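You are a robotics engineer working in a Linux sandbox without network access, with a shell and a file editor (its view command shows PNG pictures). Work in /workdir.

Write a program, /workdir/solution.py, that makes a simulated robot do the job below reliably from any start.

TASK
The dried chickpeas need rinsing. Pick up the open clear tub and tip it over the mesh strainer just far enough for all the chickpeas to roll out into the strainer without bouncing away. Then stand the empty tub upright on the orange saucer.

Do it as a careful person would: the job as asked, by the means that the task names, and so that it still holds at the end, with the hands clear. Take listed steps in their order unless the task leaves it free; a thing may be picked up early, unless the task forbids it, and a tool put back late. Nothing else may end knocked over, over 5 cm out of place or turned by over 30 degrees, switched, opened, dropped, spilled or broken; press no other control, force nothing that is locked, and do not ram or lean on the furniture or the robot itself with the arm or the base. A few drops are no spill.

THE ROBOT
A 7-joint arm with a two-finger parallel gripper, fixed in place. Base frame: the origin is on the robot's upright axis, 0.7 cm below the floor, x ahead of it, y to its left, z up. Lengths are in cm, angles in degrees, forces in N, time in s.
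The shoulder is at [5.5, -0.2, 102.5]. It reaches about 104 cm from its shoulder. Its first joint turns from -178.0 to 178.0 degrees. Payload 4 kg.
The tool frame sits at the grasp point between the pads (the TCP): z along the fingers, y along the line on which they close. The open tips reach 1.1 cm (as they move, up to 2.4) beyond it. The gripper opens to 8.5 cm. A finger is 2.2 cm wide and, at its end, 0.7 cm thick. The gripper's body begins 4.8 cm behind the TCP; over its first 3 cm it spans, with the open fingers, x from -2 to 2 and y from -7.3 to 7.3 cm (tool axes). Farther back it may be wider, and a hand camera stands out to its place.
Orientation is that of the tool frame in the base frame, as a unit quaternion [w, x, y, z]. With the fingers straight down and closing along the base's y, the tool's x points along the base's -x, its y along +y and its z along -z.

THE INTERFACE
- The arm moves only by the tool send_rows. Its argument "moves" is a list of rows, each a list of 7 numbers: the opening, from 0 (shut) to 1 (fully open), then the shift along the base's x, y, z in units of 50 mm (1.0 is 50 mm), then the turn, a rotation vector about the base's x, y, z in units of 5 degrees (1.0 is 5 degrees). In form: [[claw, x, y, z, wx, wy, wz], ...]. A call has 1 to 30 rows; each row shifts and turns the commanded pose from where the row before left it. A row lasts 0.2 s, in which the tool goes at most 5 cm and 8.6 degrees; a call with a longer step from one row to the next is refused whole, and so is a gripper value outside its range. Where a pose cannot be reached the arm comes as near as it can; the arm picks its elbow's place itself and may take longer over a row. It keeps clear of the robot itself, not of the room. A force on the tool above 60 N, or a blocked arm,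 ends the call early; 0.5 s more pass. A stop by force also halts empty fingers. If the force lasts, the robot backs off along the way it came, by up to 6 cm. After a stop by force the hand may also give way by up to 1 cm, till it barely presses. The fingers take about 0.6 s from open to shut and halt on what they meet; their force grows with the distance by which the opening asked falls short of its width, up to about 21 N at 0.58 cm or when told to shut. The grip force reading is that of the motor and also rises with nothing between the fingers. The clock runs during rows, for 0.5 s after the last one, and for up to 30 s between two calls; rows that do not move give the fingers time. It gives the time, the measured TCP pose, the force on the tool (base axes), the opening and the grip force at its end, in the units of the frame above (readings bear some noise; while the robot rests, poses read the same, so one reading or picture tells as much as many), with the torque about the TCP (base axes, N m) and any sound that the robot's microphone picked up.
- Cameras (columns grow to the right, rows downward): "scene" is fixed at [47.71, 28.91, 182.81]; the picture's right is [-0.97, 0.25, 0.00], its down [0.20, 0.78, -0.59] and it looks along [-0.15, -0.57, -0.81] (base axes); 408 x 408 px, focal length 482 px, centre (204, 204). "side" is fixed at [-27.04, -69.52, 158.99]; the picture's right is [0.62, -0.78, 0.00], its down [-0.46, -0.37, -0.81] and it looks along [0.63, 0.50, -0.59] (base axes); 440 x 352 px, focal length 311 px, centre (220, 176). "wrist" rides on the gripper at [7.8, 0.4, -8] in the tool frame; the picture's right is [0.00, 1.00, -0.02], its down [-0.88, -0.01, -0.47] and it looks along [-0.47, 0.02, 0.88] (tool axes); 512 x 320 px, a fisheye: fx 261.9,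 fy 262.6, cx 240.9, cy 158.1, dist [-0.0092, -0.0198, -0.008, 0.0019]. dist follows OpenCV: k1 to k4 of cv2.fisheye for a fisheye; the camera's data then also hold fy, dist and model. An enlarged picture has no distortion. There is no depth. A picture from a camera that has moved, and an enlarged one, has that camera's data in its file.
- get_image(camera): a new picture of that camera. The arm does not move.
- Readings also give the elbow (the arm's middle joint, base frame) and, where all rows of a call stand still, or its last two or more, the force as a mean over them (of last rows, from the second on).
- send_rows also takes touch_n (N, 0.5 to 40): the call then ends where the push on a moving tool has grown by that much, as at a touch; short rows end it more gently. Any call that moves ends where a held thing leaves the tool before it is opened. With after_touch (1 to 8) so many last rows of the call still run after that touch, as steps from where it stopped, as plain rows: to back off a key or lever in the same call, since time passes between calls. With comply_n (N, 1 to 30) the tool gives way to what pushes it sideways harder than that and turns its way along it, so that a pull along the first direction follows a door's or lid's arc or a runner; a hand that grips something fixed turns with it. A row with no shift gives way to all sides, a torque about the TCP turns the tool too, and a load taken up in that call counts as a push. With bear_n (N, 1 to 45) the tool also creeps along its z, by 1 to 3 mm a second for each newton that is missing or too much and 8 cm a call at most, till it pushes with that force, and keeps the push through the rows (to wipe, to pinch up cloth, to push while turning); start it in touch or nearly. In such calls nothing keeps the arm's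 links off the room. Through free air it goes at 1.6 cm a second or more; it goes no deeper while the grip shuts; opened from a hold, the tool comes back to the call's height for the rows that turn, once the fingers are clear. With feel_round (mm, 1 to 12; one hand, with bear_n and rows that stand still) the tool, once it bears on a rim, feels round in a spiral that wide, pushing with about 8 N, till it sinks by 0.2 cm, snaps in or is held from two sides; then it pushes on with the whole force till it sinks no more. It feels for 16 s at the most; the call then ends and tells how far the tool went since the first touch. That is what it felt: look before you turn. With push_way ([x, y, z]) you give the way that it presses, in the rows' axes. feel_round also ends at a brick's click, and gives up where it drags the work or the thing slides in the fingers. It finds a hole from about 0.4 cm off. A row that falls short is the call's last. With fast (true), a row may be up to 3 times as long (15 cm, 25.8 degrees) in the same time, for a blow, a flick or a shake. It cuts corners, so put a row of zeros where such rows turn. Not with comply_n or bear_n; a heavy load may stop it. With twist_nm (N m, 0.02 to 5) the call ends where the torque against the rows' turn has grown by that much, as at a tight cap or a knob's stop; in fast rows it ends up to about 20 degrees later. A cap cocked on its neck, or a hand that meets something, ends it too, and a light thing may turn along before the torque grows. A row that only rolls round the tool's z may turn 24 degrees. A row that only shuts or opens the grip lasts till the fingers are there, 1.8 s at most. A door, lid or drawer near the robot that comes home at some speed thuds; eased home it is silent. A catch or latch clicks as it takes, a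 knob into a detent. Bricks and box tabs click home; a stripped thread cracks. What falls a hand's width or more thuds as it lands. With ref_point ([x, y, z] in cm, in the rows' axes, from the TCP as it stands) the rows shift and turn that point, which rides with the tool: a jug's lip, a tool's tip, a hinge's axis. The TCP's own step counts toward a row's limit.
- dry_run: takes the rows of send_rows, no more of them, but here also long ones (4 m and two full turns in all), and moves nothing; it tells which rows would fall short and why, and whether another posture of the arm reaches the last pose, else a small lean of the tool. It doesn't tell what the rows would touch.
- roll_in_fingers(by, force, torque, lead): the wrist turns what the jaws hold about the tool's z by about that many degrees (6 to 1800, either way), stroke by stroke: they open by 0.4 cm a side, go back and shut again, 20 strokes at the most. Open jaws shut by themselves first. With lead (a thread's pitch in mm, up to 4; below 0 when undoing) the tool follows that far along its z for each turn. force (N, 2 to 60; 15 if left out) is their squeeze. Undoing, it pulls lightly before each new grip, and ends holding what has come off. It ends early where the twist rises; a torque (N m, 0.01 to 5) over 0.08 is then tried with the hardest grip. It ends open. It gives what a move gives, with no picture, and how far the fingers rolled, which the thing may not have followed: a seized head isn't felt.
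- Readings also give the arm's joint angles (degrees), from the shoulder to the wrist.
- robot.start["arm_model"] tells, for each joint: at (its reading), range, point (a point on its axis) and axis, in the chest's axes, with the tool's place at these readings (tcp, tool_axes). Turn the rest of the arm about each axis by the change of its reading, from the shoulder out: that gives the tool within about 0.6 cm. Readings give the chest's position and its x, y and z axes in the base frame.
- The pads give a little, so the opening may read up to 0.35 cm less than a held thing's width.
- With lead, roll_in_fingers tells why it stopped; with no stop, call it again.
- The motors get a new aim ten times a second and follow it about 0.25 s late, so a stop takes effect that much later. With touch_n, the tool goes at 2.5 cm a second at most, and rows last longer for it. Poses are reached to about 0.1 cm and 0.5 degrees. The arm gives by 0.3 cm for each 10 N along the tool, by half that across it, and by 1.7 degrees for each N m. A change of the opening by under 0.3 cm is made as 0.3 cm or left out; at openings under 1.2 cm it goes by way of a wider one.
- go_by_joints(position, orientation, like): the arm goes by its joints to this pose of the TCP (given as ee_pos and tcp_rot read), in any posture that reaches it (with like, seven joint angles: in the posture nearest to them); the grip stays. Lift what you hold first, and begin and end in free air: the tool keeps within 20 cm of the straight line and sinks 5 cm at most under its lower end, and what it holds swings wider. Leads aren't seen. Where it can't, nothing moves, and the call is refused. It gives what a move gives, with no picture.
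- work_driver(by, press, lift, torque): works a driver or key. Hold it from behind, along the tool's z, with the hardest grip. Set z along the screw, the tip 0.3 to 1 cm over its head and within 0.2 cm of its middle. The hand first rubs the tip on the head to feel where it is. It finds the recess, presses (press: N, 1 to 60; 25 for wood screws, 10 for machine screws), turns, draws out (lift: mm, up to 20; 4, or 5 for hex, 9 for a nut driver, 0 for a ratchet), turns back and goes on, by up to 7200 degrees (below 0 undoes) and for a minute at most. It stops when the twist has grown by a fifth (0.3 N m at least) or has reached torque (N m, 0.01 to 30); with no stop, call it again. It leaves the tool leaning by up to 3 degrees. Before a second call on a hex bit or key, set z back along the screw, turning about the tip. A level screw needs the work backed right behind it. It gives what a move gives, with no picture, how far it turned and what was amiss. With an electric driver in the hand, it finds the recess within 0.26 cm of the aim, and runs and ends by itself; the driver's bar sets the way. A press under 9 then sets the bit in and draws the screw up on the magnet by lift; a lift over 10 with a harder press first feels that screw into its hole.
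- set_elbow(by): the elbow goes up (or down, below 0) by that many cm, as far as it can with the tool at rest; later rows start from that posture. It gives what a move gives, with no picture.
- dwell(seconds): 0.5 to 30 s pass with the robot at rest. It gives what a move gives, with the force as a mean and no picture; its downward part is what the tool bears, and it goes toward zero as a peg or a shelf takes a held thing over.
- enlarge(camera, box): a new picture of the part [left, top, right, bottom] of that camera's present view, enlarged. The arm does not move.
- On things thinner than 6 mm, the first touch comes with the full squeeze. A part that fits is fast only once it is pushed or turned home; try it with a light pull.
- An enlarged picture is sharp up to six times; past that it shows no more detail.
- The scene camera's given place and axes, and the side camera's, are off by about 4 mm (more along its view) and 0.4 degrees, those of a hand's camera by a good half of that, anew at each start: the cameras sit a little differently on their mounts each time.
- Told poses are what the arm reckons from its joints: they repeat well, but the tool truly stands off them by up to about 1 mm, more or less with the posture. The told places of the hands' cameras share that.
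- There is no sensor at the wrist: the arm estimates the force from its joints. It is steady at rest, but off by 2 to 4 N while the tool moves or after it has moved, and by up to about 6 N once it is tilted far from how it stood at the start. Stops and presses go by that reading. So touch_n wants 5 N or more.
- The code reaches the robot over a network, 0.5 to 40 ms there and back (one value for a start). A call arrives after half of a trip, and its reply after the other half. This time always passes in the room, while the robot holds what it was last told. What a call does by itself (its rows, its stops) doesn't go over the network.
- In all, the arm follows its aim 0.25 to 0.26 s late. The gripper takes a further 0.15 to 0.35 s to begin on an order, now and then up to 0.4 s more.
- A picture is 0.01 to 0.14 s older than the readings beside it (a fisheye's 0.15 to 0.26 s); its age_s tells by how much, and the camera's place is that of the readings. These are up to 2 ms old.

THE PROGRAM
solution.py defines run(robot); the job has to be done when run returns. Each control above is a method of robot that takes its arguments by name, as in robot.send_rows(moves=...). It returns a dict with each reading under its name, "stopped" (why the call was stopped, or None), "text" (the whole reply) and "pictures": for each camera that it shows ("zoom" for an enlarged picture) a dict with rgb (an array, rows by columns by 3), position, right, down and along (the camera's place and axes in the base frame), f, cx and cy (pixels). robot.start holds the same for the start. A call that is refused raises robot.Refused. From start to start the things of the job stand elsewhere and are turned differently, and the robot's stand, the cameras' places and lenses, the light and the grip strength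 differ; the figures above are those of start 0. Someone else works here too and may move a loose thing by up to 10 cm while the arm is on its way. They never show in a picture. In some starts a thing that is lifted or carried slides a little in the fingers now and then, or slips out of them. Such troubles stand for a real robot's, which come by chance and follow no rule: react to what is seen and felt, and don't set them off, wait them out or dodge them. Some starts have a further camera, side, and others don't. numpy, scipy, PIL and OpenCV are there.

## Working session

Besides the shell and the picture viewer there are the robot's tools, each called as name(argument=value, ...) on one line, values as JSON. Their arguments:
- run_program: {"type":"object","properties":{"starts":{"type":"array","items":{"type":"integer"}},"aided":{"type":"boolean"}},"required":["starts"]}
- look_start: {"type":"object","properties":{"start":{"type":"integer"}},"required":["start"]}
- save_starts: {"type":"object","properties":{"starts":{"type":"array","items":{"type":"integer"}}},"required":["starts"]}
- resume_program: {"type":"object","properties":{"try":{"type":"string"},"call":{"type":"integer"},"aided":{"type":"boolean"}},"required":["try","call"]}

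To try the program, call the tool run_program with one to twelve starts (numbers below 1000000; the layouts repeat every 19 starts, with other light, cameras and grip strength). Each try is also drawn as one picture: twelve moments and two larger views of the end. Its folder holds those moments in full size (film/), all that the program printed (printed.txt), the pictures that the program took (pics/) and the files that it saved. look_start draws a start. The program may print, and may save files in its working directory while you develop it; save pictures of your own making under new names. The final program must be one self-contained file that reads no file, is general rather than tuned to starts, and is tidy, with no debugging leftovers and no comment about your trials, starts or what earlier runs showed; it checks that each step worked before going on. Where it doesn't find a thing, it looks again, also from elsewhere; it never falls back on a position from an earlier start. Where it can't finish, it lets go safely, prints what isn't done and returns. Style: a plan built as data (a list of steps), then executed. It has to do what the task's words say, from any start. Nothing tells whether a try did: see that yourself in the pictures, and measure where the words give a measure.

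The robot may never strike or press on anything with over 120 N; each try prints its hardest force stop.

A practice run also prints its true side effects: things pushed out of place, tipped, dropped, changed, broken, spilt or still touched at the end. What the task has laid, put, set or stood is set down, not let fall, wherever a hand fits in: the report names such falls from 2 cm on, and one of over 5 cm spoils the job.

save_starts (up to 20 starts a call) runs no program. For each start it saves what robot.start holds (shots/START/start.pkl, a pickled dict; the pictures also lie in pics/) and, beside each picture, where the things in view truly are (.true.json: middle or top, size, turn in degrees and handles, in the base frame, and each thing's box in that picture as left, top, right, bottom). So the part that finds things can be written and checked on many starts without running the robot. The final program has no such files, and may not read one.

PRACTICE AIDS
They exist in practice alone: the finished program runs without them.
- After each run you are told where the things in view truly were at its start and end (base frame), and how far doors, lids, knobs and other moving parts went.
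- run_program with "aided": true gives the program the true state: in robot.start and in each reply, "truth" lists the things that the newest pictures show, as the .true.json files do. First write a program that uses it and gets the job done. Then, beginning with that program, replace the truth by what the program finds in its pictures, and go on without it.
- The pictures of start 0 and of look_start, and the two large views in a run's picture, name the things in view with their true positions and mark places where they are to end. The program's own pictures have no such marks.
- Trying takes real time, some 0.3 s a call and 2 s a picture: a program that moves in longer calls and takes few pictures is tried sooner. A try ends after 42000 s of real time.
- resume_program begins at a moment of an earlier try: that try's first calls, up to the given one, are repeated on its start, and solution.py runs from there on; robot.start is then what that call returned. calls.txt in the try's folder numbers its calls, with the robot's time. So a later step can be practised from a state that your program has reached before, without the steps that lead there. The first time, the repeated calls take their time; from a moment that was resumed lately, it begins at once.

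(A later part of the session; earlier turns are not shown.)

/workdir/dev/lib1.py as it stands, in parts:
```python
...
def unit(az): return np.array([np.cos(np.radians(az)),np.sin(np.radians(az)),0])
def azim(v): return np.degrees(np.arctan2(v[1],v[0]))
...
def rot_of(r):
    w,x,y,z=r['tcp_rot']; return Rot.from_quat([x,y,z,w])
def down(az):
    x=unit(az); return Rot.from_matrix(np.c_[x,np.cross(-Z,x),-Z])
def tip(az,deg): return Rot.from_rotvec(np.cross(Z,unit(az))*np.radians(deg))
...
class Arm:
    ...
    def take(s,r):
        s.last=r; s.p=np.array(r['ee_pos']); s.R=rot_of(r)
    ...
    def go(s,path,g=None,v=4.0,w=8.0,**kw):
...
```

run_program(starts=[2,4,6,8,9,10,11,12,13,14,15,16], aided=true)

```text
start 2: the program ran to its end; ended at 82 s after 76 calls; force stops 0; side effects: none; picture: runs/008_start2/film.png
truly, at the start (base frame, cm): food tub middle [43.9, -39.2, 89.8], turned -61.0 degrees; mesh strainer middle [61.6, -20.1, 92.9], turned -53.0 degrees; saucer middle [36.7, -59.4, 87.6], turned 132.0 degrees; bottom light switch middle [70.5, -13.1, 136.4], turned to 20.0 degrees (shut 0.0, open 20.0); middle light switch middle [70.5, -13.1, 138.8], turned to 20.0 degrees (shut 0.0, open 20.0); top light switch middle [70.5, -13.1, 141.2], turned to 20.0 degrees (shut 0.0, open 20.0)
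truly, at the end (base frame, cm): food tub middle [38.0, -61.9, 91.4], turned -64.0 degrees; mesh strainer middle [61.6, -20.1, 92.9], turned -53.0 degrees; saucer middle [38.8, -63.3, 87.6], turned 131.0 degrees; melamine plate middle [54.1, -68.5, 118.5], turned -50.0 degrees; melamine plate middle [61.1, -62.8, 118.5], turned -50.0 degrees; lid middle [50.3, -73.0, 87.2], turned -4.0 degrees; melamine plate middle [68.0, -57.3, 119.2], turned -48.0 degrees; salt jar middle [68.2, -58.1, 95.0], turned -91.0 degrees; melamine plate middle [71.4, -54.7, 120.0], turned -49.0 degrees; peppercorn jar middle [71.8, -49.9, 95.7], turned -91.0 degrees; wine bottle middle [72.1, -34.5, 103.5], turned -71.0 degrees
truly, parts that move: bottom light switch turns from 0 (shut) to 20 (open) degrees: 20 at the start, 20 to 20 on the way, 20 at the end; middle light switch turns from 0 (shut) to 20 (open) degrees: 20 at the start, 20 to 20 on the way, 20 at the end; top light switch turns from 0 (shut) to 20 (open) degrees: 20 at the start, 20 to 20 on the way, 20 at the end
GRASP 1.0 2 -1 7.3 119.0 [  24.4    5.6 -107.1]
MOVED over2 {'name': 'saucer', 'centre': [37.9, -61.6, 88.9], 'size': [14.0, 14.0, 1.8], 'yaw': 131.0, 'tilt': 20, 'foot_top_z': [85.2, 92.5]}
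MOVED set {'name': 'saucer', 'centre': [38.7, -63.2, 88.2], 'size': [14.0, 14.0, 1.8], 'yaw': 131.0, 'tilt': 8, 'foot_top_z': [86.1, 90.2]}
MOVED open {'name': 'saucer', 'centre': [38.8, -63.3, 87.6], 'size': [14.0, 14.0, 1.8], 'yaw': 131.0, 'tilt': 0, 'foot_top_z': [86.7, 88.5]}

start 4: the program crashed; ended at 71 s after 54 calls; force stops 0; side effects: tub is still touched; picture: runs/008_start4/film.png
truly, at the start (base frame, cm): food tub middle [41.5, -35.6, 88.6], turned 33.0 degrees; mesh strainer middle [59.8, -21.9, 91.6], turned -44.0 degrees; saucer middle [26.6, -49.3, 86.4], turned 153.0 degrees
truly, at the end (base frame, cm): food tub middle [41.5, -35.5, 103.7], turned 78.0 degrees; mesh strainer middle [59.8, -21.9, 91.6], turned -44.0 degrees; saucer middle [26.6, -49.3, 86.4], turned 153.0 degrees; wine bottle middle [67.9, -38.1, 102.3], turned -78.0 degrees; peppercorn jar middle [65.0, -49.1, 94.5], turned -51.0 degrees; melamine plate middle [59.5, -64.2, 117.3], turned -49.0 degrees; melamine plate middle [66.4, -58.7, 118.0], turned -48.0 degrees; melamine plate middle [52.5, -69.9, 117.3], turned -49.0 degrees; bay leaf jar middle [73.6, -47.3, 93.0], turned -126.0 degrees; wine bottle middle [77.6, -30.8, 102.3], turned -100.0 degrees; melamine plate middle [69.8, -56.0, 118.8], turned -49.0 degrees; salt jar middle [69.4, -60.8, 93.8], turned -109.0 degrees
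truly, parts that move: bottom light switch turns from 0 (shut) to 20 (open) degrees: 20 at the start, 20 to 20 on the way, 20 at the end; middle light switch turns from 0 (shut) to 20 (open) degrees: 20 at the start, 20 to 20 on the way, 20 at the end; top light switch turns from 0 (shut) to 20 (open) degrees: 20 at the start, 20 to 20 on the way, 20 at the end
GRASP 1.7 1 -1 5.4 123.0 [  27.3    3.9 -103.2]
t: 70.5
ee_pos: [36.47, -34.4, 104.99]
tcp_rot: [0.033, -0.626, 0.778, -0.044]
contact_force: [0.1, -0.8, -1.1]
moment: [0.22, 0.17, -0.1]
grip_width: 0.32
finger_force: 16.2
joint angles: [-8.4, 61.5, 119.0, 86.8, 113.4, -117.3, -175.4]
elbow: [42.6, -6.9, 122.09]
out of reach, approached as far as the arm can: row 1 (row 1: joint 6, 7 at its end (1 is at the shoulder); short by 0.6 cm and 6.0 degrees)
joints allow a turn about the tool's z of: [0.0, -360.0]
chest position: [0.01, -0.01, 102.48]
chest axes: [[1.0, 0.0, 0.0], [0.0, 1.0, 0.0], [0.0, 0.0, 1.0]]
Traceback (most recent call last):
  File "solution.py", line 160, in run
    a.go([hand(P,level(d1+(d2-d1)*k)) for k in np.linspace(0,1,9)[1:]],v=2,w=8); inhand('back0')
    ~~~~^^^^^^^^^^^^^^^^^^^^^^^^^^^^^^^^^^^^^^^^^^^^^^^^^^^^^^^^^^^^^^^^^^^^^^^
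  File "solution.py", line 43, in go
    print(s.last['text']); raise RuntimeError('short')
                           ^^^^^^^^^^^^^^^^^^^^^^^^^^^
RuntimeError: short

start 6: the program crashed; ended at 43 s after 41 calls; force stops 0; side effects: tub tipped; tub is still touched; picture: runs/008_start6/film.png
truly, at the start (base frame, cm): food tub middle [48.6, -32.9, 89.4], turned -8.0 degrees; mesh strainer middle [65.2, -17.6, 92.4], turned -53.0 degrees; saucer middle [31.0, -51.6, 87.2], turned -139.0 degrees; bottom light switch middle [74.7, -8.3, 136.0], turned to 20.0 degrees (shut 0.0, open 20.0); middle light switch middle [74.7, -8.3, 138.4], turned to 20.0 degrees (shut 0.0, open 20.0); top light switch middle [74.7, -8.3, 140.8], turned to 20.0 degrees (shut 0.0, open 20.0)
truly, at the end (base frame, cm): food tub middle [67.9, -20.2, 101.8], turned -42.0 degrees; mesh strainer middle [65.2, -17.6, 92.4], turned -53.0 degrees; saucer middle [31.0, -51.6, 87.2], turned -139.0 degrees; wine bottle middle [78.5, -29.4, 103.0], turned -65.0 degrees; wine bottle middle [85.0, -23.0, 103.0], turned -95.0 degrees; peppercorn jar middle [77.4, -42.7, 95.3], turned -74.0 degrees; wine bottle middle [91.7, -30.5, 99.8], turned -55.0 degrees; bottom light switch middle [74.7, -8.3, 136.0], turned to 20.0 degrees (shut 0.0, open 20.0); middle light switch middle [74.7, -8.3, 138.4], turned to 20.0 degrees (shut 0.0, open 20.0); bay leaf jar middle [87.8, -39.1, 93.8], turned -100.0 degrees; top light switch middle [74.7, -8.3, 140.8], turned to 20.0 degrees (shut 0.0, open 20.0); melamine plate middle [79.8, -49.6, 119.6], turned -43.0 degrees; melamine plate middle [76.7, -52.5, 118.8], turned -43.0 degrees; salt jar middle [70.1, -53.6, 94.5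], turned -64.0 degrees; melamine plate middle [70.4, -58.7, 118.1], turned -44.0 degrees; annatto jar middle [94.8, -47.2, 92.3], turned -60.0 degrees
truly, parts that move: bottom light switch turns from 0 (shut) to 20 (open) degrees: 20 at the start, 20 to 20 on the way, 20 at the end; middle light switch turns from 0 (shut) to 20 (open) degrees: 20 at the start, 20 to 20 on the way, 20 at the end; top light switch turns from 0 (shut) to 20 (open) degrees: 20 at the start, 20 to 20 on the way, 20 at the end
GRASP 1.5 2 1 7.3 172.0 [ 24.2   8.2 123.7]
t: 43.4
ee_pos: [66.66, -18.98, 108.57]
tcp_rot: [0.281, -0.304, 0.666, -0.621]
contact_force: [-1.1, 2.2, 0.3]
moment: [0.04, 0.22, -0.22]
grip_width: 0.4
finger_force: 25.5
joint angles: [134.5, -84.3, 80.3, 120.8, 168.2, 117.5, -176.1]
elbow: [36.1, -29.1, 107.31]
out of reach, approached as far as the arm can: row 5 (row 5: joint 6, 7 at its end (1 is at the shoulder); short by 0.3 cm and 1.0 degrees)
joints allow a turn about the tool's z of: [0.0, -360.0]
chest position: [0.01, 0.0, 102.49]
chest axes: [[1.0, 0.0, 0.0], [0.0, 1.0, 0.0], [0.0, 0.0, 1.0]]
Traceback (most recent call last):
  File "solution.py", line 156, in run
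    a.go([pour(th,off)]*6,w=.5); snap(f'p{th}','wrist'); tubstate(th)
    ~~~~^^^^^^^^^^^^^^^^^^^^^^^
  File "solution.py", line 43, in go
    print(s.last['text']); raise RuntimeError('short')
                           ^^^^^^^^^^^^^^^^^^^^^^^^^^^
RuntimeError: short

start 8: the program ran to its end; ended at 81 s after 76 calls; force stops 0; side effects: none; picture: runs/008_start8/film.png
truly, at the start (base frame, cm): food tub middle [53.7, -34.9, 90.2], turned 109.0 degrees; mesh strainer middle [66.7, -11.0, 93.3], turned -34.0 degrees; saucer middle [43.7, -49.3, 88.0], turned 121.0 degrees; bottom light switch middle [73.9, -2.0, 136.8], turned to 20.0 degrees (shut 0.0, open 20.0); middle light switch middle [73.9, -2.0, 139.2], turned to 20.0 degrees (shut 0.0, open 20.0); top light switch middle [73.9, -2.0, 141.6], turned to 20.0 degrees (shut 0.0, open 20.0)
truly, at the end (base frame, cm): food tub middle [43.8, -49.6, 91.9], turned 128.0 degrees; mesh strainer middle [66.7, -11.0, 93.3], turned -34.0 degrees; saucer middle [43.7, -49.3, 88.0], turned 121.0 degrees; melamine plate middle [68.5, -59.5, 118.9], turned -38.0 degrees; melamine plate middle [74.2, -52.6, 118.9], turned -39.0 degrees
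truly, parts that move: bottom light switch turns from 0 (shut) to 20 (open) degrees: 20 at the start, 20 to 20 on the way, 20 at the end; middle light switch turns from 0 (shut) to 20 (open) degrees: 20 at the start, 20 to 20 on the way, 20 at the end; top light switch turns from 0 (shut) to 20 (open) degrees: 20 at the start, 20 to 20 on the way, 20 at the end
GRASP 1.7 0 -1 7.3 109.0 [  18.5    3.5 -129. ]

start 9: the program ran to its end; ended at 78 s after 75 calls; force stops 0; side effects: none; picture: runs/008_start9/film.png
truly, at the start (base frame, cm): food tub middle [46.0, -38.0, 89.7], turned 155.0 degrees; mesh strainer middle [59.6, -15.1, 92.7], turned -55.0 degrees; saucer middle [32.4, -48.6, 87.4], turned 124.0 degrees; bottom light switch middle [69.5, -6.8, 136.2], turned to 20.0 degrees (shut 0.0, open 20.0); middle light switch middle [69.5, -6.8, 138.6], turned to 20.0 degrees (shut 0.0, open 20.0); top light switch middle [69.5, -6.8, 141.0], turned to 20.0 degrees (shut 0.0, open 20.0)
truly, at the end (base frame, cm): food tub middle [32.6, -48.6, 91.4], turned 118.0 degrees; mesh strainer middle [59.6, -15.1, 92.7], turned -55.0 degrees; saucer middle [32.4, -48.6, 87.4], turned 124.0 degrees
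truly, parts that move: bottom light switch turns from 0 (shut) to 20 (open) degrees: 20 at the start, 20 to 20 on the way, 20 at the end; middle light switch turns from 0 (shut) to 20 (open) degrees: 20 at the start, 20 to 20 on the way, 20 at the end; top light switch turns from 0 (shut) to 20 (open) degrees: 20 at the start, 20 to 20 on the way, 20 at the end
GRASP 1.1 0 1 7.3 155.0 [ 23.7   4.9 111.1]

start 10: the program ran to its end; ended at 81 s after 75 calls; force stops 0; side effects: none; picture: runs/008_start10/film.png
truly, at the start (base frame, cm): food tub middle [53.9, -30.9, 89.7], turned 165.0 degrees; mesh strainer middle [64.2, -5.9, 92.7], turned -57.0 degrees; saucer middle [37.2, -44.5, 87.5], turned 48.0 degrees
truly, at the end (base frame, cm): food tub middle [37.6, -44.8, 91.4], turned 125.0 degrees; mesh strainer middle [64.2, -5.9, 92.7], turned -57.0 degrees; saucer middle [37.2, -44.4, 87.5], turned 48.0 degrees
truly, parts that move: bottom light switch turns from 0 (shut) to 20 (open) degrees: 20 at the start, 20 to 20 on the way, 20 at the end; middle light switch turns from 0 (shut) to 20 (open) degrees: 20 at the start, 20 to 20 on the way, 20 at the end; top light switch turns from 0 (shut) to 20 (open) degrees: 20 at the start, 20 to 20 on the way, 20 at the end
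GRASP 1.1 0 1 7.3 165.0 [ 22.    5.5 110.2]

start 11: the program ran to its end; ended at 81 s after 75 calls; force stops 0; side effects: none; picture: runs/008_start11/film.png
truly, at the start (base frame, cm): food tub middle [59.4, -34.1, 89.4], turned 51.0 degrees; mesh strainer middle [65.5, -5.1, 92.4], turned -36.0 degrees; saucer middle [46.4, -46.7, 87.1], turned -7.0 degrees
truly, at the end (base frame, cm): food tub middle [46.8, -47.0, 91.1], turned 42.0 degrees; mesh strainer middle [65.5, -5.1, 92.4], turned -36.0 degrees; saucer middle [46.3, -46.7, 87.1], turned -7.0 degrees; melamine plate middle [67.5, -54.0, 118.0], turned -39.0 degrees; melamine plate middle [73.3, -47.1, 118.0], turned -39.0 degrees; peppercorn jar middle [75.5, -30.9, 95.2], turned -101.0 degrees; lid middle [64.9, -58.7, 86.7], turned -10.0 degrees; salt jar middle [77.1, -40.6, 94.5], turned -53.0 degrees; melamine plate middle [79.1, -40.4, 118.8], turned -38.0 degrees
truly, parts that move: bottom light switch turns from 0 (shut) to 20 (open) degrees: 20 at the start, 20 to 20 on the way, 20 at the end; middle light switch turns from 0 (shut) to 20 (open) degrees: 20 at the start, 20 to 20 on the way, 20 at the end; top light switch turns from 0 (shut) to 20 (open) degrees: 20 at the start, 20 to 20 on the way, 20 at the end
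GRASP 1.6 1 1 5.4 141.0 [14.9  3.7 83. ]

start 12: the program ran to its end; ended at 81 s after 76 calls; force stops 0; side effects: none; picture: runs/008_start12/film.png
truly, at the start (base frame, cm): food tub middle [56.6, -35.1, 89.1], turned -65.0 degrees; mesh strainer middle [64.8, -10.2, 92.1], turned -51.0 degrees; saucer middle [36.7, -45.1, 86.9], turned -121.0 degrees
truly, at the end (base frame, cm): food tub middle [36.8, -45.2, 90.8], turned -55.0 degrees; mesh strainer middle [64.8, -10.2, 92.1], turned -51.0 degrees; saucer middle [36.7, -45.0, 86.9], turned -122.0 degrees
truly, parts that move: bottom light switch turns from 0 (shut) to 20 (open) degrees: 20 at the start, 20 to 20 on the way, 20 at the end; middle light switch turns from 0 (shut) to 20 (open) degrees: 20 at the start, 20 to 20 on the way, 20 at the end; top light switch turns from 0 (shut) to 20 (open) degrees: 20 at the start, 20 to 20 on the way, 20 at the end
GRASP 5.3 2 -1 7.3 115.0 [  17.     2.2 -123.8]

start 13: the program ran to its end; ended at 86 s after 76 calls; force stops 0; side effects: none; picture: runs/008_start13/film.png
truly, at the start (base frame, cm): food tub middle [57.4, -36.3, 89.6], turned 113.0 degrees; mesh strainer middle [68.0, -11.6, 92.6], turned -58.0 degrees; saucer middle [51.3, -52.6, 87.3], turned 44.0 degrees
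truly, at the end (base frame, cm): food tub middle [51.4, -52.8, 91.3], turned 131.0 degrees; mesh strainer middle [68.0, -11.6, 92.6], turned -58.0 degrees; saucer middle [51.3, -52.7, 87.3], turned 44.0 degrees; melamine plate middle [69.9, -58.5, 118.2], turned -40.0 degrees; lid middle [66.3, -62.0, 86.9], turned -12.0 degrees; melamine plate middle [75.8, -51.7, 118.2], turned -40.0 degrees; peppercorn jar middle [80.5, -37.0, 95.5], turned -91.0 degrees; wine bottle middle [80.7, -25.5, 103.2], turned -42.0 degrees; melamine plate middle [81.7, -45.2, 119.0], turned -39.0 degrees
truly, parts that move: bottom light switch turns from 0 (shut) to 20 (open) degrees: 20 at the start, 20 to 20 on the way, 20 at the end; middle light switch turns from 0 (shut) to 20 (open) degrees: 20 at the start, 20 to 20 on the way, 20 at the end; top light switch turns from 0 (shut) to 20 (open) degrees: 20 at the start, 20 to 20 on the way, 20 at the end
GRASP 1.6 0 -1 7.3 113.0 [  15.4    3.1 -125.4]

start 14: the program ran to its end; ended at 81 s after 76 calls; force stops 0; side effects: none; picture: runs/008_start14/film.png
truly, at the start (base frame, cm): food tub middle [55.1, -37.0, 90.2], turned -42.0 degrees; mesh strainer middle [63.8, -14.2, 93.2], turned -56.0 degrees; saucer middle [38.7, -55.6, 88.0], turned -58.0 degrees; bottom light switch middle [73.5, -5.7, 136.8], turned to 20.0 degrees (shut 0.0, open 20.0); middle light switch middle [73.5, -5.7, 139.2], turned to 20.0 degrees (shut 0.0, open 20.0); top light switch middle [73.5, -5.7, 141.6], turned to 20.0 degrees (shut 0.0, open 20.0)
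truly, at the end (base frame, cm): food tub middle [38.8, -55.8, 91.9], turned -60.0 degrees; mesh strainer middle [63.8, -14.2, 93.2], turned -56.0 degrees; saucer middle [38.6, -55.6, 88.0], turned -58.0 degrees; melamine plate middle [63.0, -62.5, 118.9], turned -44.0 degrees; lid middle [58.7, -66.5, 87.6], turned -91.0 degrees; melamine plate middle [69.3, -56.1, 118.9], turned -44.0 degrees; peppercorn jar middle [74.4, -38.7, 96.1], turned -138.0 degrees
truly, parts that move: bottom light switch turns from 0 (shut) to 20 (open) degrees: 20 at the start, 20 to 20 on the way, 20 at the end; middle light switch turns from 0 (shut) to 20 (open) degrees: 20 at the start, 20 to 20 on the way, 20 at the end; top light switch turns from 0 (shut) to 20 (open) degrees: 20 at the start, 20 to 20 on the way, 20 at the end
GRASP 0.6 2 -1 7.3 138.0 [ 18.2   3.7 -95.6]

start 15: the program ran to its end; ended at 82 s after 76 calls; force stops 0; side effects: none; picture: runs/008_start15/film.png
truly, at the start (base frame, cm): food tub middle [59.0, -35.7, 89.7], turned -40.0 degrees; mesh strainer middle [65.3, -10.3, 92.7], turned -39.0 degrees; saucer middle [41.1, -53.4, 87.5], turned 177.0 degrees
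truly, at the end (base frame, cm): food tub middle [41.1, -53.8, 91.4], turned -56.0 degrees; mesh strainer middle [65.3, -10.3, 92.7], turned -39.0 degrees; saucer middle [41.2, -53.5, 87.5], turned 177.0 degrees; melamine plate middle [65.3, -59.3, 118.4], turned -42.0 degrees; melamine plate middle [71.4, -52.7, 118.4], turned -42.0 degrees; lid middle [62.0, -64.0, 87.0], turned -63.0 degrees
truly, parts that move: bottom light switch turns from 0 (shut) to 20 (open) degrees: 20 at the start, 20 to 20 on the way, 20 at the end; middle light switch turns from 0 (shut) to 20 (open) degrees: 20 at the start, 20 to 20 on the way, 20 at the end; top light switch turns from 0 (shut) to 20 (open) degrees: 20 at the start, 20 to 20 on the way, 20 at the end
GRASP 0.7 2 -1 7.3 140.0 [ 16.1   4.5 -96.8]

start 16: the program ran to its end; ended at 83 s after 75 calls; force stops 0; side effects: none; picture: runs/008_start16/film.png
truly, at the start (base frame, cm): food tub middle [49.4, -31.9, 88.7], turned -168.0 degrees; mesh strainer middle [64.7, -15.0, 91.7], turned -29.0 degrees; saucer middle [45.7, -60.3, 86.5], turned 137.0 degrees
truly, at the end (base frame, cm): food tub middle [45.9, -60.3, 90.4], turned 123.0 degrees; mesh strainer middle [64.7, -15.0, 91.7], turned -29.0 degrees; saucer middle [45.7, -60.3, 86.5], turned 137.0 degrees; melamine plate middle [67.3, -62.1, 117.4], turned -40.0 degrees; lid middle [63.2, -65.3, 86.0], turned -58.0 degrees; melamine plate middle [73.1, -55.2, 117.4], turned -40.0 degrees; melamine plate middle [79.0, -48.7, 118.1], turned -39.0 degrees
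truly, parts that move: bottom light switch turns from 0 (shut) to 20 (open) degrees: 20 at the start, 20 to 20 on the way, 20 at the end; middle light switch turns from 0 (shut) to 20 (open) degrees: 20 at the start, 20 to 20 on the way, 20 at the end; top light switch turns from 0 (shut) to 20 (open) degrees: 20 at the start, 20 to 20 on the way, 20 at the end
GRASP 2.1 0 1 7.3 -168.0 [ 22.2   9.6 144.2]
```

```bash
cd /workdir; for d in runs/008*; do echo $d; grep -E 'DRY.*short' $d/log.txt | cut -c1-150; grep -E 'TUB (shut|lift|turned|p35|back35|back0|over2|set)' $d/log.txt | sed -E 's/TUB (\w+) .*\] \S+ (\S+) in hand/\1 \2/' | tr '\n' ' '; echo; done
```

```text
runs/008_start10
shut 0 [0.1 6.8 2.1] lift 1 [0.1 6.8 2.4] turned 1 [0.1 6.6 2.8] p35 36 [0.1 6.6 3.4] back35 36 [0.1 6.6 3.4] back0 0 [0.2 6.8 3.3] over2 1 [0.2 6.8 3.4] set 1 [0.2 6.8 3.3] 
runs/008_start11
shut 1 [0.  5.  1.9] lift 1 [-0.   5.   1.9] turned 1 [0. 5. 2.] p35 34 [0.  5.  2.1] back35 34 [0.  5.  3.3] back0 3 [0.  5.  3.3] over2 3 [0.  4.9 3.3] set 3 [0.  5.  3.3] 
runs/008_start12
shut 0 [ 0.1 -6.6  2.2] lift 1 [ 0.  -6.6  2.3] turned 1 [ 0.2 -6.7  2.3] p35 36 [ 0.2 -6.7  2.2] back35 36 [ 0.1 -6.7  2.3] back0 0 [ 0.  -6.7  2.3] over2 1 [ 0.  -6.7  2.3] set 1 [ 0.1 -6.7  2.2] 
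runs/008_start13
shut 0 [ 0.1 -6.7  2.1] lift 1 [ 0.  -6.8  2.1] turned 1 [-0.  -6.7  2.2] p35 35 [ 0.  -6.7  2.1] back35 35 [-0.  -6.7  2.1] back0 0 [ 0.  -6.8  2.2] over2 0 [-0.  -6.7  2.1] set 0 [ 0.  -6.7  2.2] 
runs/008_start14
shut 0 [-0.  -6.7  2.1] lift 0 [ 0.  -6.7  2.2] turned 1 [-0.  -6.7  2.2] p35 35 [ 0.  -6.7  2.2] back35 35 [ 0.  -6.7  2.2] back0 1 [ 0.  -6.7  2.3] over2 0 [ 0.  -6.7  2.2] set 1 [-0.  -6.7  2.2] 
runs/008_start15
shut 0 [-0.  -6.6  2.1] lift 1 [ 0.  -6.6  2.2] turned 0 [ 0.2 -6.7  3.2] p35 35 [ 0.2 -6.8  4.3] back35 36 [ 0.2 -6.9  4.3] back0 2 [ 0.1 -6.7  5.3] over2 1 [ 0.1 -6.7  4.6] set 1 [ 0.1 -6.7  4.5] 
runs/008_start16
shut 0 [0.2 6.7 2.2] lift 1 [0.2 6.7 2.3] turned 1 [0.1 6.7 2.3] p35 35 [0.1 6.7 2.3] back35 35 [0.1 6.7 2.2] back0 1 [0.2 6.7 2.3] over2 0 [0.3 6.7 2.2] set 0 [0.2 6.7 2.3] 
runs/008_start2
shut 0 [ 0.  -6.6  2.3] lift 1 [-0.  -6.6  2.3] turned 1 [-0.2 -6.7  3.3] p35 36 [-0.2 -6.7  3.3] back35 35 [-0.2 -6.7  4.5] back0 1 [-0.1 -6.6  5.6] over2 19 [-0.  -7.5  3.5] set 8 [-0.  -7.1  5. ] 
runs/008_start4
shut 1 [-0.  -5.   1.8] lift 1 [ 0.  -4.9  1.8] turned 1 [ 0.1 -5.   1.8] p35 34 [ 0.2 -5.   1.8] back35 34 [ 0.2 -4.9  1.8] 
runs/008_start6
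DRY -25 would fall short: row 7, 8, 9, 10, 11 (row 7: joint 6, 7 at its end (1 is at the shoulder); short by 1.0 cm and 7.0 degrees; another posture o
DRY -35 would fall short: row 4, 5, 6, 7, 8, 9, 10, 11 (row 4: joint 3, 7 at its end (1 is at the shoulder); short by 1.5 cm and 11.0 degrees; another
shut 0 [0.  6.7 2.2] lift 1 [-0.   6.7  2.3] turned 1 [0.  6.7 2.2] p35 36 [0.  6.7 2.3] 
runs/008_start8
DRY -25 would fall short: row 10, 11 (row 10: joint 1, 6 at its end (1 is at the shoulder); short by 1.5 cm and 6.0 degrees; another posture of the ar
DRY -35 would fall short: row 10, 11 (row 10: joint 1, 6 at its end (1 is at the shoulder); short by 2.3 cm and 9.0 degrees; another posture of the ar
shut 0 [ 0.1 -6.7  2.2] lift 0 [ 0.1 -6.7  2.3] turned 1 [ 0.  -6.7  2.7] p35 36 [ 0.  -6.7  3. ] back35 35 [-0.  -6.7  3.1] back0 1 [ 0.1 -6.7  3.6] over2 1 [ 0.1 -6.7  3.6] set 1 [ 0.1 -6.7  3.5] 
runs/008_start9
shut 0 [0.1 6.7 2.1] lift 1 [0.  6.7 2.1] turned 1 [0.1 6.7 2.1] p35 35 [0.1 6.6 2.2] back35 36 [0.1 6.7 1.7] back0 0 [0.1 6.7 2.1] over2 0 [0.1 6.7 2. ] set 0 [0.1 6.7 2.1] 
```

```bash
cd /workdir; for s in 4 6 8 15; do echo == $s; grep '^t ' runs/008_start$s/log.txt | cut -c1-160 | sed 's/None//g' | awk 'NR<4||NR>6'| head -16; done; for d in runs/00[78]*; do echo $d $(grep -B1 'TUB lift' $d/log.txt $d/printed.txt 2>/dev/null| head -1 | awk '{print $(NF-1)}'); done
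```

```text
== 4
t 3.8 go [ 20.3 -33.9 111.9] err 0.08  [-48.2, -17.3, 12.9, 116.8, 9.7, 45.7, -9.9] [-2.73, 8.82, 142.7] [2.5, -1.2, 0.1] 8.51 0.0 
t 6.5 go [ 37.6 -18.2 118.9] err 0.10  [-20.8, -17.7, 5.4, 104.5, 4.8, 58.2, -5.0] [-6.12, 3.99, 142.6] [-0.2, -1.5, 0.1] 8.51 0.0 
t 8.9 go [ 38.1 -32.1 106.9] err 0.11  [-26.4, -1.6, 18.6, 113.8, 0.6, 34.2, -0.5] [4.9, -0.1, 144.5] [0.0, 0.7, -0.6] 8.51 0.0 
t 20.0 go [ 38.8 -31.5  90. ] err 0.00  [-24.1, 26.3, 26.1, 104.5, -13.8, 46.4, -90.8] [22.99, -8.3, 140.1] [1.4, 0.0, -0.6] 0.32 16.5 
t 21.8 go [ 38.8 -31.5  93. ] err 0.04  [-23.7, 23.9, 27.1, 101.7, -12.7, 51.7, -91.5] [21.6, -7.5, 140.81] [3.1, -0.3, -2.3] 0.32 16.0 
t 30.9 go [ 44.6 -39.  105.1] err 0.09  [-48.5, 39.9, -7.3, 48.6, 4.0, 98.0, 85.9] [23.41, -20.5, 134.81] [0.7, -0.9, -0.4] 0.32 17.0 
t 34.8 go [ 62.3 -26.1 109.9] err 0.17  [-21.6, 24.2, -5.0, 73.4, 18.8, 57.8, 53.9] [21.81, -6.81, 140.91] [0.4, 0.3, 0.2] 0.32 16.7 
t 39.5 go [ 61.2 -24.8 102.4] err 0.07  [26.5, 27.7, 47.9, 115.4, 109.6, 13.3, -52.8] [24.18, 8.31, 139.48] [1.3, 0.7, -1.5] 0.32 16.8 
t 43.6 go [ 60.2 -23.8 105.4] err 0.05  [21.1, 39.8, 32.2, 129.3, 135.9, 64.2, -94.4] [31.6, 9.19, 134.6] [0.8, -1.1, -0.8] 0.32 16.9 
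t 47.6 go [ 59.7 -23.3 105.4] err 0.12  [21.8, 44.6, 31.9, 130.5, 134.1, 71.9, -98.3] [33.9, 10.49, 132.21] [0.6, -0.8, -0.7] 0.32 16.5 
t 50.4 go [ 59.4 -22.9 106.1] err 0.11  [22.5, 45.8, 32.0, 130.6, 132.8, 74.8, -99.3] [34.3, 10.99, 131.58] [-0.3, 0.5, -0.1] 0.32 16.6 
t 54.1 go [ 59.1 -22.6 106.8] err 0.06  [22.5, 48.1, 32.1, 131.1, 132.3, 79.3, -101.9] [35.4, 11.49, 130.3] [0.0, 0.0, -0.3] 0.32 16.6 
t 56.9 go [ 58.9 -22.3 107.4] err 0.09  [23.4, 50.4, 33.2, 131.1, 130.7, 81.9, -103.9] [36.19, 12.39, 129.0] [1.1, -0.5, -0.2] 0.32 16.7 
t 62.0 go [ 62.3 -26.1 109.9] err 0.14  [22.7, 43.4, 86.6, 74.7, 132.6, -69.5, -82.5] [33.5, 10.3, 132.6] [0.7, -0.3, -0.9] 0.32 16.7 
t 64.4 go [ 44.6 -39.  105.1] err 0.11  [-21.8, 49.4, 69.6, 50.1, 135.7, -108.4, -66.9] [35.6, -12.9, 129.39] [2.6, 0.5, -0.9] 0.32 16.6 
t 70.5 go [ 39.4 -30.9 105.1] err 4.59  [-8.4, 61.5, 119.0, 86.8, 113.4, -117.3, -175.4] [42.6, -6.9, 122.09] [0.1, -0.8, -1.1] 0.32 16.2 
== 6
t 3.8 go [ 23.3 -36.9 112.7] err 0.11  [16.3, -27.7, 50.6, 112.4, 43.2, 58.5, -41.2] [-12.18, -6.09, 139.89] [-1.4, 1.6, 0.9] 8.51 0.0 
t 5.9 go [ 42.3 -17.2 119.7] err 0.09  [38.1, -21.0, 39.9, 100.6, 28.4, 63.7, -26.6] [-5.11, -9.59, 141.9] [0.1, 1.3, 2.7] 8.51 0.1 
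t 8.0 go [ 44.4 -30.4 107.8] err 0.07  [64.1, -11.9, 93.6, 108.9, 23.2, 38.1, -18.7] [3.61, -7.8, 143.8] [-0.5, 1.6, 1.3] 8.51 0.1 
t 18.4 go [ 41.9 -32.   90.8] err 0.10  [90.8, -57.2, 94.6, 98.8, 59.5, 75.5, 75.9] [7.7, -35.0, 125.82] [-1.6, 2.4, 1.0] 0.4 26.3 
t 20.0 go [ 41.9 -32.   93.8] err 0.11  [90.3, -55.1, 92.3, 96.4, 56.8, 78.7, 77.7] [7.41, -34.09, 127.09] [-0.7, 1.4, 0.4] 0.4 26.0 
t 29.0 go [ 50.7 -35.1 105.8] err 0.06  [128.8, -45.5, 147.7, 41.3, 21.3, 103.5, -101.2] [26.01, -22.1, 132.21] [-0.2, 1.4, -0.5] 0.4 25.3 
t 32.2 go [ 68.8 -20.7 112.8] err 0.14  [148.0, -33.3, 143.1, 58.8, 38.8, 71.6, -133.6] [26.2, -10.61, 137.89] [-0.8, 0.3, 0.1] 0.4 26.1 
t 38.4 go [ 67.5 -19.7 106.6] err 0.10  [132.2, -74.1, 70.9, 105.0, 130.4, 108.6, -175.2] [33.8, -29.18, 114.6] [-0.6, 1.6, -1.3] 0.4 25.3 
t 41.9 go [ 66.2 -18.5 108.7] err 0.88  [134.9, -84.1, 78.8, 119.6, 166.0, 117.5, -175.3] [36.21, -28.91, 107.51] [1.1, 1.0, -1.4] 0.4 26.0 
t 43.4 go [ 65.4 -17.8 108.7] err 1.74  [134.5, -84.3, 80.3, 120.8, 168.2, 117.5, -176.1] [36.1, -29.1, 107.31] [-1.1, 2.2, 0.3] 0.4 25.5 
== 8
t 4.6 go [ 33.6 -35.7 113.7] err 0.12  [34.6, -21.9, 62.4, 106.0, 38.6, 54.8, -35.0] [-5.99, -9.29, 141.69] [1.6, 0.3, 3.4] 8.52 0.0 
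t 6.8 go [ 43.8 -12.2 120.7] err 0.06  [46.3, -21.1, 39.0, 99.1, 29.4, 66.2, -28.4] [-3.7, -11.11, 141.89] [-0.4, 0.1, 2.8] 8.52 0.0 
t 9.1 go [ 49.7 -31.6 108.8] err 0.17  [85.4, -19.4, 106.6, 100.3, 34.0, 43.3, -27.3] [6.31, -13.4, 142.4] [0.9, 0.2, 4.0] 8.52 0.0 
t 19.9 go [ 51.5 -28.5  91.6] err 0.12  [129.8, -36.8, 149.6, 85.3, 25.9, 60.1, -148.3] [23.32, -18.11, 136.41] [1.4, 0.4, 2.3] 0.4 40.9 
t 21.5 go [ 51.5 -28.5  94.6] err 0.08  [128.5, -35.3, 147.8, 82.3, 24.6, 64.5, -146.2] [22.29, -17.8, 137.0] [1.3, 0.6, 0.7] 0.4 40.0 
t 30.8 go [ 51.9 -33.5 106.7] err 0.08  [124.2, -52.9, 111.4, 39.9, 49.0, 111.8, 71.6] [25.91, -26.69, 128.3] [-0.6, 2.0, 1.9] 0.4 40.8 
t 34.3 go [ 70.  -14.6 113.7] err 0.09  [142.4, -40.5, 112.3, 59.5, 60.2, 81.5, 38.6] [28.08, -15.29, 134.9] [1.3, 0.5, 2.0] 0.4 40.5 
t 38.3 go [ 68.6 -13.6 107.5] err 0.17  [142.3, -30.1, 125.7, 105.1, 100.2, 53.5, -16.8] [23.29, -11.38, 139.11] [-0.8, -0.2, 1.1] 0.4 40.0 
t 42.2 go [ 67.2 -12.6 109.6] err 0.09  [154.1, -39.7, 136.2, 122.6, 139.6, 87.6, -53.4] [30.61, -10.11, 135.11] [2.1, -2.3, 2.8] 0.4 40.6 
t 46.0 go [ 66.3 -12.  109.6] err 0.13  [156.6, -43.0, 138.3, 124.8, 143.0, 96.4, -56.9] [32.69, -9.79, 133.51] [0.7, -0.7, 3.5] 0.4 40.2 
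t 48.9 go [ 65.8 -11.6 109.5] err 0.07  [158.5, -45.3, 140.4, 125.8, 145.2, 101.8, -58.8] [34.21, -9.3, 132.4] [-0.1, 0.3, 3.2] 0.4 40.4 
t 51.9 go [ 65.3 -11.3 109.4] err 0.03  [160.6, -47.2, 142.9, 126.4, 146.7, 106.3, -60.7] [35.4, -8.58, 131.29] [1.8, 1.2, 4.5] 0.4 40.0 
t 54.9 go [ 64.9 -10.9 109.3] err 0.06  [162.0, -50.0, 144.8, 126.7, 148.9, 111.6, -62.1] [37.01, -8.3, 129.79] [1.6, -0.3, 4.7] 0.4 40.3 
t 59.6 go [ 70.  -14.6 113.7] err 0.11  [143.5, -39.5, 115.5, 59.2, 57.9, 80.5, 39.3] [27.99, -14.5, 135.29] [-1.7, 0.5, 1.0] 0.4 40.4 
t 62.4 go [ 51.9 -33.5 106.7] err 0.05  [124.3, -52.3, 113.4, 39.9, 47.0, 111.2, 72.3] [25.71, -26.42, 128.72] [0.8, 1.1, 0.7] 0.4 40.4 
t 70.0 go [ 42.2 -24.1 106.7] err 0.09  [115.5, -15.1, 142.1, 88.9, 12.0, 73.8, -117.6] [12.1, -8.78, 143.18] [0.4, 0.6, 3.4] 0.4 40.1 
== 15
t 4.6 go [ 31.6 -39.8 113. ] err 0.06  [-7.5, -4.6, 46.7, 104.5, 6.4, 43.6, -4.8] [2.99, -0.39, 144.52] [-0.9, 1.9, 0.1] 8.53 0.2 
t 6.9 go [ 42.6 -12.3 120. ] err 0.11  [8.2, -16.1, 18.3, 100.8, 10.2, 59.9, -9.3] [-5.21, -2.2, 143.0] [-0.8, 1.9, 0.5] 8.53 0.1 
t 9.9 go [ 54.2 -33.  108. ] err 0.09  [-7.2, 16.2, 36.4, 94.2, -20.5, 39.2, 17.7] [17.88, -2.21, 142.78] [0.6, 1.2, -0.4] 8.53 0.0 
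t 21.9 go [ 53.8 -31.3  91.1] err 0.10  [-5.1, 45.5, 53.1, 79.7, -39.0, 67.2, -68.9] [36.2, -3.5, 131.6] [-0.8, 1.7, 0.4] 0.41 41.3 
t 23.4 go [ 53.8 -31.3  94.1] err 0.02  [-4.7, 44.1, 55.2, 77.0, -38.1, 71.5, -69.3] [35.5, -3.22, 132.29] [-0.3, 0.8, -1.8] 0.41 40.3 
t 33.1 go [ 53.  -31.8 106.1] err 0.05  [-28.0, 43.5, 18.8, 40.4, -12.5, 103.6, 95.4] [31.4, -14.2, 132.89] [-1.6, 0.7, -1.3] 0.41 40.5 
t 36.3 go [ 68.6 -13.8 113.1] err 0.10  [6.8, 27.9, 23.8, 62.7, 0.1, 64.7, 67.0] [25.81, 1.81, 139.61] [-0.2, 1.5, -1.5] 0.41 40.2 
t 40.3 go [ 67.3 -12.9 106.9] err 0.13  [48.0, 31.3, 65.7, 109.0, 22.5, 3.8, 33.2] [21.61, 15.99, 138.1] [0.2, 1.9, -1.0] 0.41 40.5 
t 43.8 go [ 65.9 -11.9 109. ] err 0.14  [59.1, 68.2, 89.0, 125.8, -2.6, -32.0, 23.9] [27.2, 33.11, 117.49] [0.2, 2.3, -1.2] 0.41 40.5 
t 47.6 go [ 65.  -11.3 109. ] err 0.14  [60.1, 75.8, 89.8, 127.7, -9.7, -33.8, 22.2] [27.51, 34.9, 112.2] [0.7, 2.0, -1.1] 0.41 40.4 
t 50.3 go [ 64.4 -10.9 108.9] err 0.06  [60.3, 79.4, 89.9, 129.3, -13.1, -36.6, 21.0] [27.59, 35.41, 109.6] [0.5, 1.9, -1.0] 0.41 40.0 
t 53.3 go [ 63.9 -10.6 108.8] err 0.07  [60.8, 84.3, 90.1, 129.8, -17.7, -36.6, 20.2] [27.51, 36.0, 106.01] [1.2, 2.2, -0.8] 0.41 40.2 
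t 56.0 go [ 63.5 -10.2 108.7] err 0.08  [61.2, 88.7, 90.4, 129.9, -21.8, -36.0, 19.6] [27.28, 36.3, 102.82] [0.0, 2.5, -0.6] 0.41 40.3 
t 60.8 go [ 68.6 -13.8 113.1] err 0.09  [6.4, 27.3, 22.2, 63.7, 1.6, 63.6, 65.8] [25.51, 1.6, 139.8] [-0.2, 0.3, -1.1] 0.41 40.3 
t 63.3 go [ 53.  -31.8 106.1] err 0.09  [-28.6, 43.2, 16.6, 40.6, -11.0, 103.3, 94.7] [31.18, -14.41, 133.01] [-0.4, 1.0, -1.2] 0.41 40.6 
t 70.8 go [ 43.7 -22.3 106.1] err 0.03  [16.2, 20.6, 63.9, 89.5, -18.0, 75.6, -98.2] [20.99, 3.37, 141.7] [-0.9, 0.4, -0.9] 0.41 39.9 
runs/007_start0 18.1
runs/007_start1 5.0
runs/007_start3 26.7
runs/007_start7 35.4
runs/008_start10 18.4
runs/008_start11 22.5
runs/008_start12 26.0
runs/008_start13 38.7
runs/008_start14 26.7
runs/008_start15 40.3
runs/008_start16 31.6
runs/008_start2 26.0
runs/008_start4 16.0
runs/008_start6 26.0
runs/008_start8 40.0
runs/008_start9 40.5
```

```bash
cd /workdir; cat > dev/kin.py <<'E'
class Kin:
    def __init__(s,st):
        m=st['arm_model']; C=np.array(st['chest axes']).T; o=np.array(st['chest position'])
        s.at=np.array(m['at']); s.rng=np.array(m['range']); s.pt=np.array(m['point'])@C.T+o
        s.ax=np.array(m['axis'])@C.T; s.ax/=np.linalg.norm(s.ax,axis=1)[:,None]
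        s.tcp=C@m['tcp']+o; s.R0=rot_of(st)
    def fk(s,q):
        R=Rot.identity(); t=np.zeros(3); pts=[];axs=[]
        for a,p,d in zip(s.ax,s.pt,np.radians(q-s.at)):
            pts.append(R.apply(p)+t); axs.append(R.apply(a))
            R=R*Rot.from_rotvec(a*d); t=pts[-1]-R.apply(p)
        p=R.apply(s.tcp)+t
        return p,R*s.R0,np.c_[np.cross(axs,p-np.array(pts)),30*np.array(axs)].T
    def ik(s,p,R,q):
        q=np.array(q,float)
        for i in range(60):
            p1,R1,J=s.fk(q); J[:,2]=0
            e=np.r_[p-p1,30*(R*R1.inv()).as_rotvec()]
            dq=np.degrees(np.linalg.solve(J.T@J+4*np.eye(7),J.T@e))
            q=np.clip(q+dq*min(1,15/(abs(dq).max()+1e-9)),*s.rng.T)
        return q,np.linalg.norm(e)
E
cat dev/lib1.py dev/kin.py > solution.py; cat >> solution.py <<'E'
pr=print
def run(robot):
    st=robot.start; K=Kin(st)
    T={t['name']:t for t in st['truth']}
    S=np.array(T['mesh strainer']['centre']); zs=T['mesh strainer']['foot_top_z'][1]; S[2]=zs
    a=Arm(robot); B=np.array([6,0,0.]); beta=azim(S-B); bt=beta-25
    def gj(p,R,seed):
        q,e=K.ik(p,R,seed); x,y,z,w=R.as_quat(); t=a.last['t']
        try:
            r=robot.go_by_joints(position=list(map(float,p)),orientation=[w,x,y,z],like=list(map(float,q))); a.take(r)
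            print('like',np.round(q),round(e,2),'got',r['joint angles'],'dt %.1f'%(r['t']-t),'err %.2f'%np.linalg.norm(a.p-p),r['stopped'])
        except robot.Refused as ex: print('refused',ex,q,e)
    P=B+unit(bt)*52+Z*(zs+9)
    gj(P+8*Z,tip(bt+180,25)*down(bt),[bt,20,0,90,0,50,0]); print(a.last['text'])
    gj(P,down(bt-100),[bt,20,0,90,0,50,-100])
    a.go([(a.p,a.R)],g=0)
    gj(P,down(bt+90),[bt,20,0,90,0,50,90])
    def pose(th,off=0):
        d=beta+180+off
        return S+unit(d)*np.interp(th,[35,65,90,120],[-3,-2,-2,4])+Z*np.interp(th,[35,65,90,120],[14,9,10,12]),tip(d,th-6)*down(beta+off+90)
    gj(*pose(35),[beta,20,0,90,0,50,90])
    for th in (50,65,80): gj(*pose(th),a.last['joint angles'])
    for th,off in ((90,-20),(100,-25),(110,-25),(120,-25),(100,-25),(90,-20),(80,0)): a.go([pose(th,off)],w=2)
    for th in (80,65,50,35): gj(*pose(th),[beta,20,0,110,0,60-th,90])
    for th in (50,65,80,65,50,35): a.go([pose(th)],w=3)
    gj(P,down(bt-90),[bt,20,0,90,0,50,-90])
    a.go([(P,down(bt)),(P,down(bt+90))])
    r=robot.set_elbow(by=20); print(r['text'])
E
```

```text
(no output)
```

run_program(starts=[0], aided=true)

```text
start 0: the program ran to its end; ended at 83 s after 28 calls; force stops 0; side effects: none; picture: runs/009_start0/film.png
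truly, at the start (base frame, cm): food tub middle [44.5, -34.5, 90.0], turned 144.0 degrees; mesh strainer middle [57.1, -16.8, 93.0], turned -34.0 degrees; saucer middle [16.8, -47.5, 87.7], turned -153.0 degrees
truly, at the end (base frame, cm): food tub middle [44.5, -34.5, 90.0], turned 144.0 degrees; mesh strainer middle [57.1, -16.8, 93.0], turned -34.0 degrees; saucer middle [16.8, -47.5, 87.7], turned -153.0 degrees; wine bottle middle [67.3, -34.0, 103.6], turned -22.0 degrees; peppercorn jar middle [66.0, -43.7, 95.9], turned -53.0 degrees; melamine plate middle [58.1, -59.3, 118.6], turned -50.0 degrees; melamine plate middle [65.1, -53.8, 119.4], turned -48.0 degrees; melamine plate middle [68.5, -51.2, 120.2], turned -49.0 degrees; melamine plate middle [51.2, -65.0, 118.6], turned -50.0 degrees; wine bottle middle [75.2, -24.6, 103.6], turned -98.0 degrees; salt jar middle [68.1, -56.1, 95.1], turned -123.0 degrees; bay leaf jar middle [76.9, -41.3, 94.4], turned -117.0 degrees; lid middle [46.7, -68.4, 87.3], turned -92.0 degrees; wine bottle middle [82.2, -33.4, 100.4], turned -60.0 degrees; annatto jar middle [82.7, -49.6, 92.9], turned -59.0 degrees
truly, parts that move: bottom light switch turns from 0 (shut) to 20 (open) degrees: 20 at the start, 20 to 20 on the way, 20 at the end; middle light switch turns from 0 (shut) to 20 (open) degrees: 20 at the start, 20 to 20 on the way, 20 at the end; top light switch turns from 0 (shut) to 20 (open) degrees: 20 at the start, 20 to 20 on the way, 20 at the end
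ne [22.2, 50.3, 15.3, 138.0, -59.6, -108.0, 76.8] [36.3, 11.8, 129.19] [2.1, 1.7, -3.2] 0.0 16.6 None
t 43.2 go [ 57.1 -16.8 109.8] err 0.18 None [21.6, 32.4, 17.7, 136.2, -51.3, -78.7, 93.8] [27.31, 7.8, 137.9] [2.6, 2.5, -1.7] 0.0 16.7 None
t 44.9 go [ 58.7 -18.  109.1] err 0.03 None [16.0, 23.1, 18.2, 134.8, -41.8, -61.8, 99.6] [22.18, 4.1, 141.11] [0.8, 0.4, -0.1] 0.0 17.0 None
t 47.9 go [ 59.  -17.4 108.7] err 0.08 None [-4.3, 12.1, 16.3, 135.1, 4.4, -41.0, 84.2] [14.9, -1.19, 143.59] [1.8, -0.1, -0.3] 0.0 17.1 None
like [-18.  12.   0. 135.   0. -41.  90.] 0.0 got [-16.4, 12.3, 2.3, 134.8, 0.8, -41.1, 89.2] dt 1.3 err 0.07 None
like [-18.   7.   0. 123.   2.  -9.  89.] 0.0 got [-17.2, 7.1, 1.5, 122.9, 3.6, -9.1, 86.8] dt 2.4 err 0.04 None
like [-18.   7.   0. 104.  -0.  25.  90.] 0.0 got [-19.5, 7.5, -1.3, 103.9, 0.0, 24.4, 90.0] dt 2.4 err 0.04 None
like [-18.  14.   0.  81.  -0.  55.  90.] 0.0 got [-19.0, 14.4, -0.8, 81.4, 0.1, 55.0, 89.9] dt 2.2 err 0.09 None
t 57.8 go [ 59.5 -17.6 110.6] err 0.11 None [-19.6, 7.4, -1.3, 103.5, 0.4, 25.2, 90.1] [10.9, -2.3, 144.21] [3.5, -0.2, -1.1] 0.0 16.7 None
t 59.5 go [ 59.  -17.4 108.1] err 0.10 None [-19.6, 7.2, -1.4, 122.6, -0.5, -8.5, 90.9] [10.8, -2.3, 144.21] [4.1, -0.4, 0.8] 0.0 16.8 None
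t 61.2 go [ 59.  -17.4 108.7] err 0.09 None [-20.4, 12.2, -1.9, 134.7, 0.7, -40.7, 89.6] [14.09, -3.61, 143.6] [3.7, 2.9, -1.0] 0.0 17.1 None
t 62.8 go [ 59.  -17.4 108.1] err 0.01 None [-19.5, 7.2, -1.1, 123.5, 0.1, -10.2, 90.3] [10.82, -2.3, 144.19] [3.5, 0.2, -0.3] 0.0 17.7 None
t 64.5 go [ 59.5 -17.6 110.6] err 0.07 None [-12.4, 7.5, 6.5, 103.3, -2.0, 25.6, 91.4] [11.27, -1.69, 144.21] [0.9, 1.1, -0.7] 0.0 17.2 None
t 66.0 go [ 59.9 -17.7 113.1] err 0.06 None [-13.5, 14.3, 6.8, 81.4, -2.9, 55.3, 92.5] [16.11, -3.01, 143.2] [-0.1, 0.8, -1.1] 0.0 16.7 None
like [-43.  29.   0.  61.   0.  90. -90.] 0.0 got [-42.9, 29.1, 0.5, 61.3, -0.1, 89.4, -89.7] dt 9.9 err 0.07 None
t 81.2 go [ 43.9 -35.6 108.1] err 0.08 None [-61.8, 33.5, -37.8, 60.4, 20.0, 91.7, 76.4] [16.2, -20.51, 137.81] [2.1, -1.0, -0.8] 0.0 16.8 None
t: 83.2
ee_pos: [43.9, -35.58, 108.09]
tcp_rot: [0.002, 0.918, 0.396, 0.0]
contact_force: [1.7, -0.1, -1.1]
moment: [0.08, 0.16, 0.19]
grip_width: 0.0
finger_force: 16.8
joint angles: [-45.2, 29.2, -3.7, 61.3, 1.9, 89.4, 88.6]
elbow: [19.99, -14.9, 139.19]
out of reach, approached as far as the arm can: row 1
chest position: [-0.0, -0.02, 102.48]
chest axes: [[1.0, 0.0, 0.0], [0.0, 1.0, 0.0], [0.0, 0.0, 1.0]]
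```

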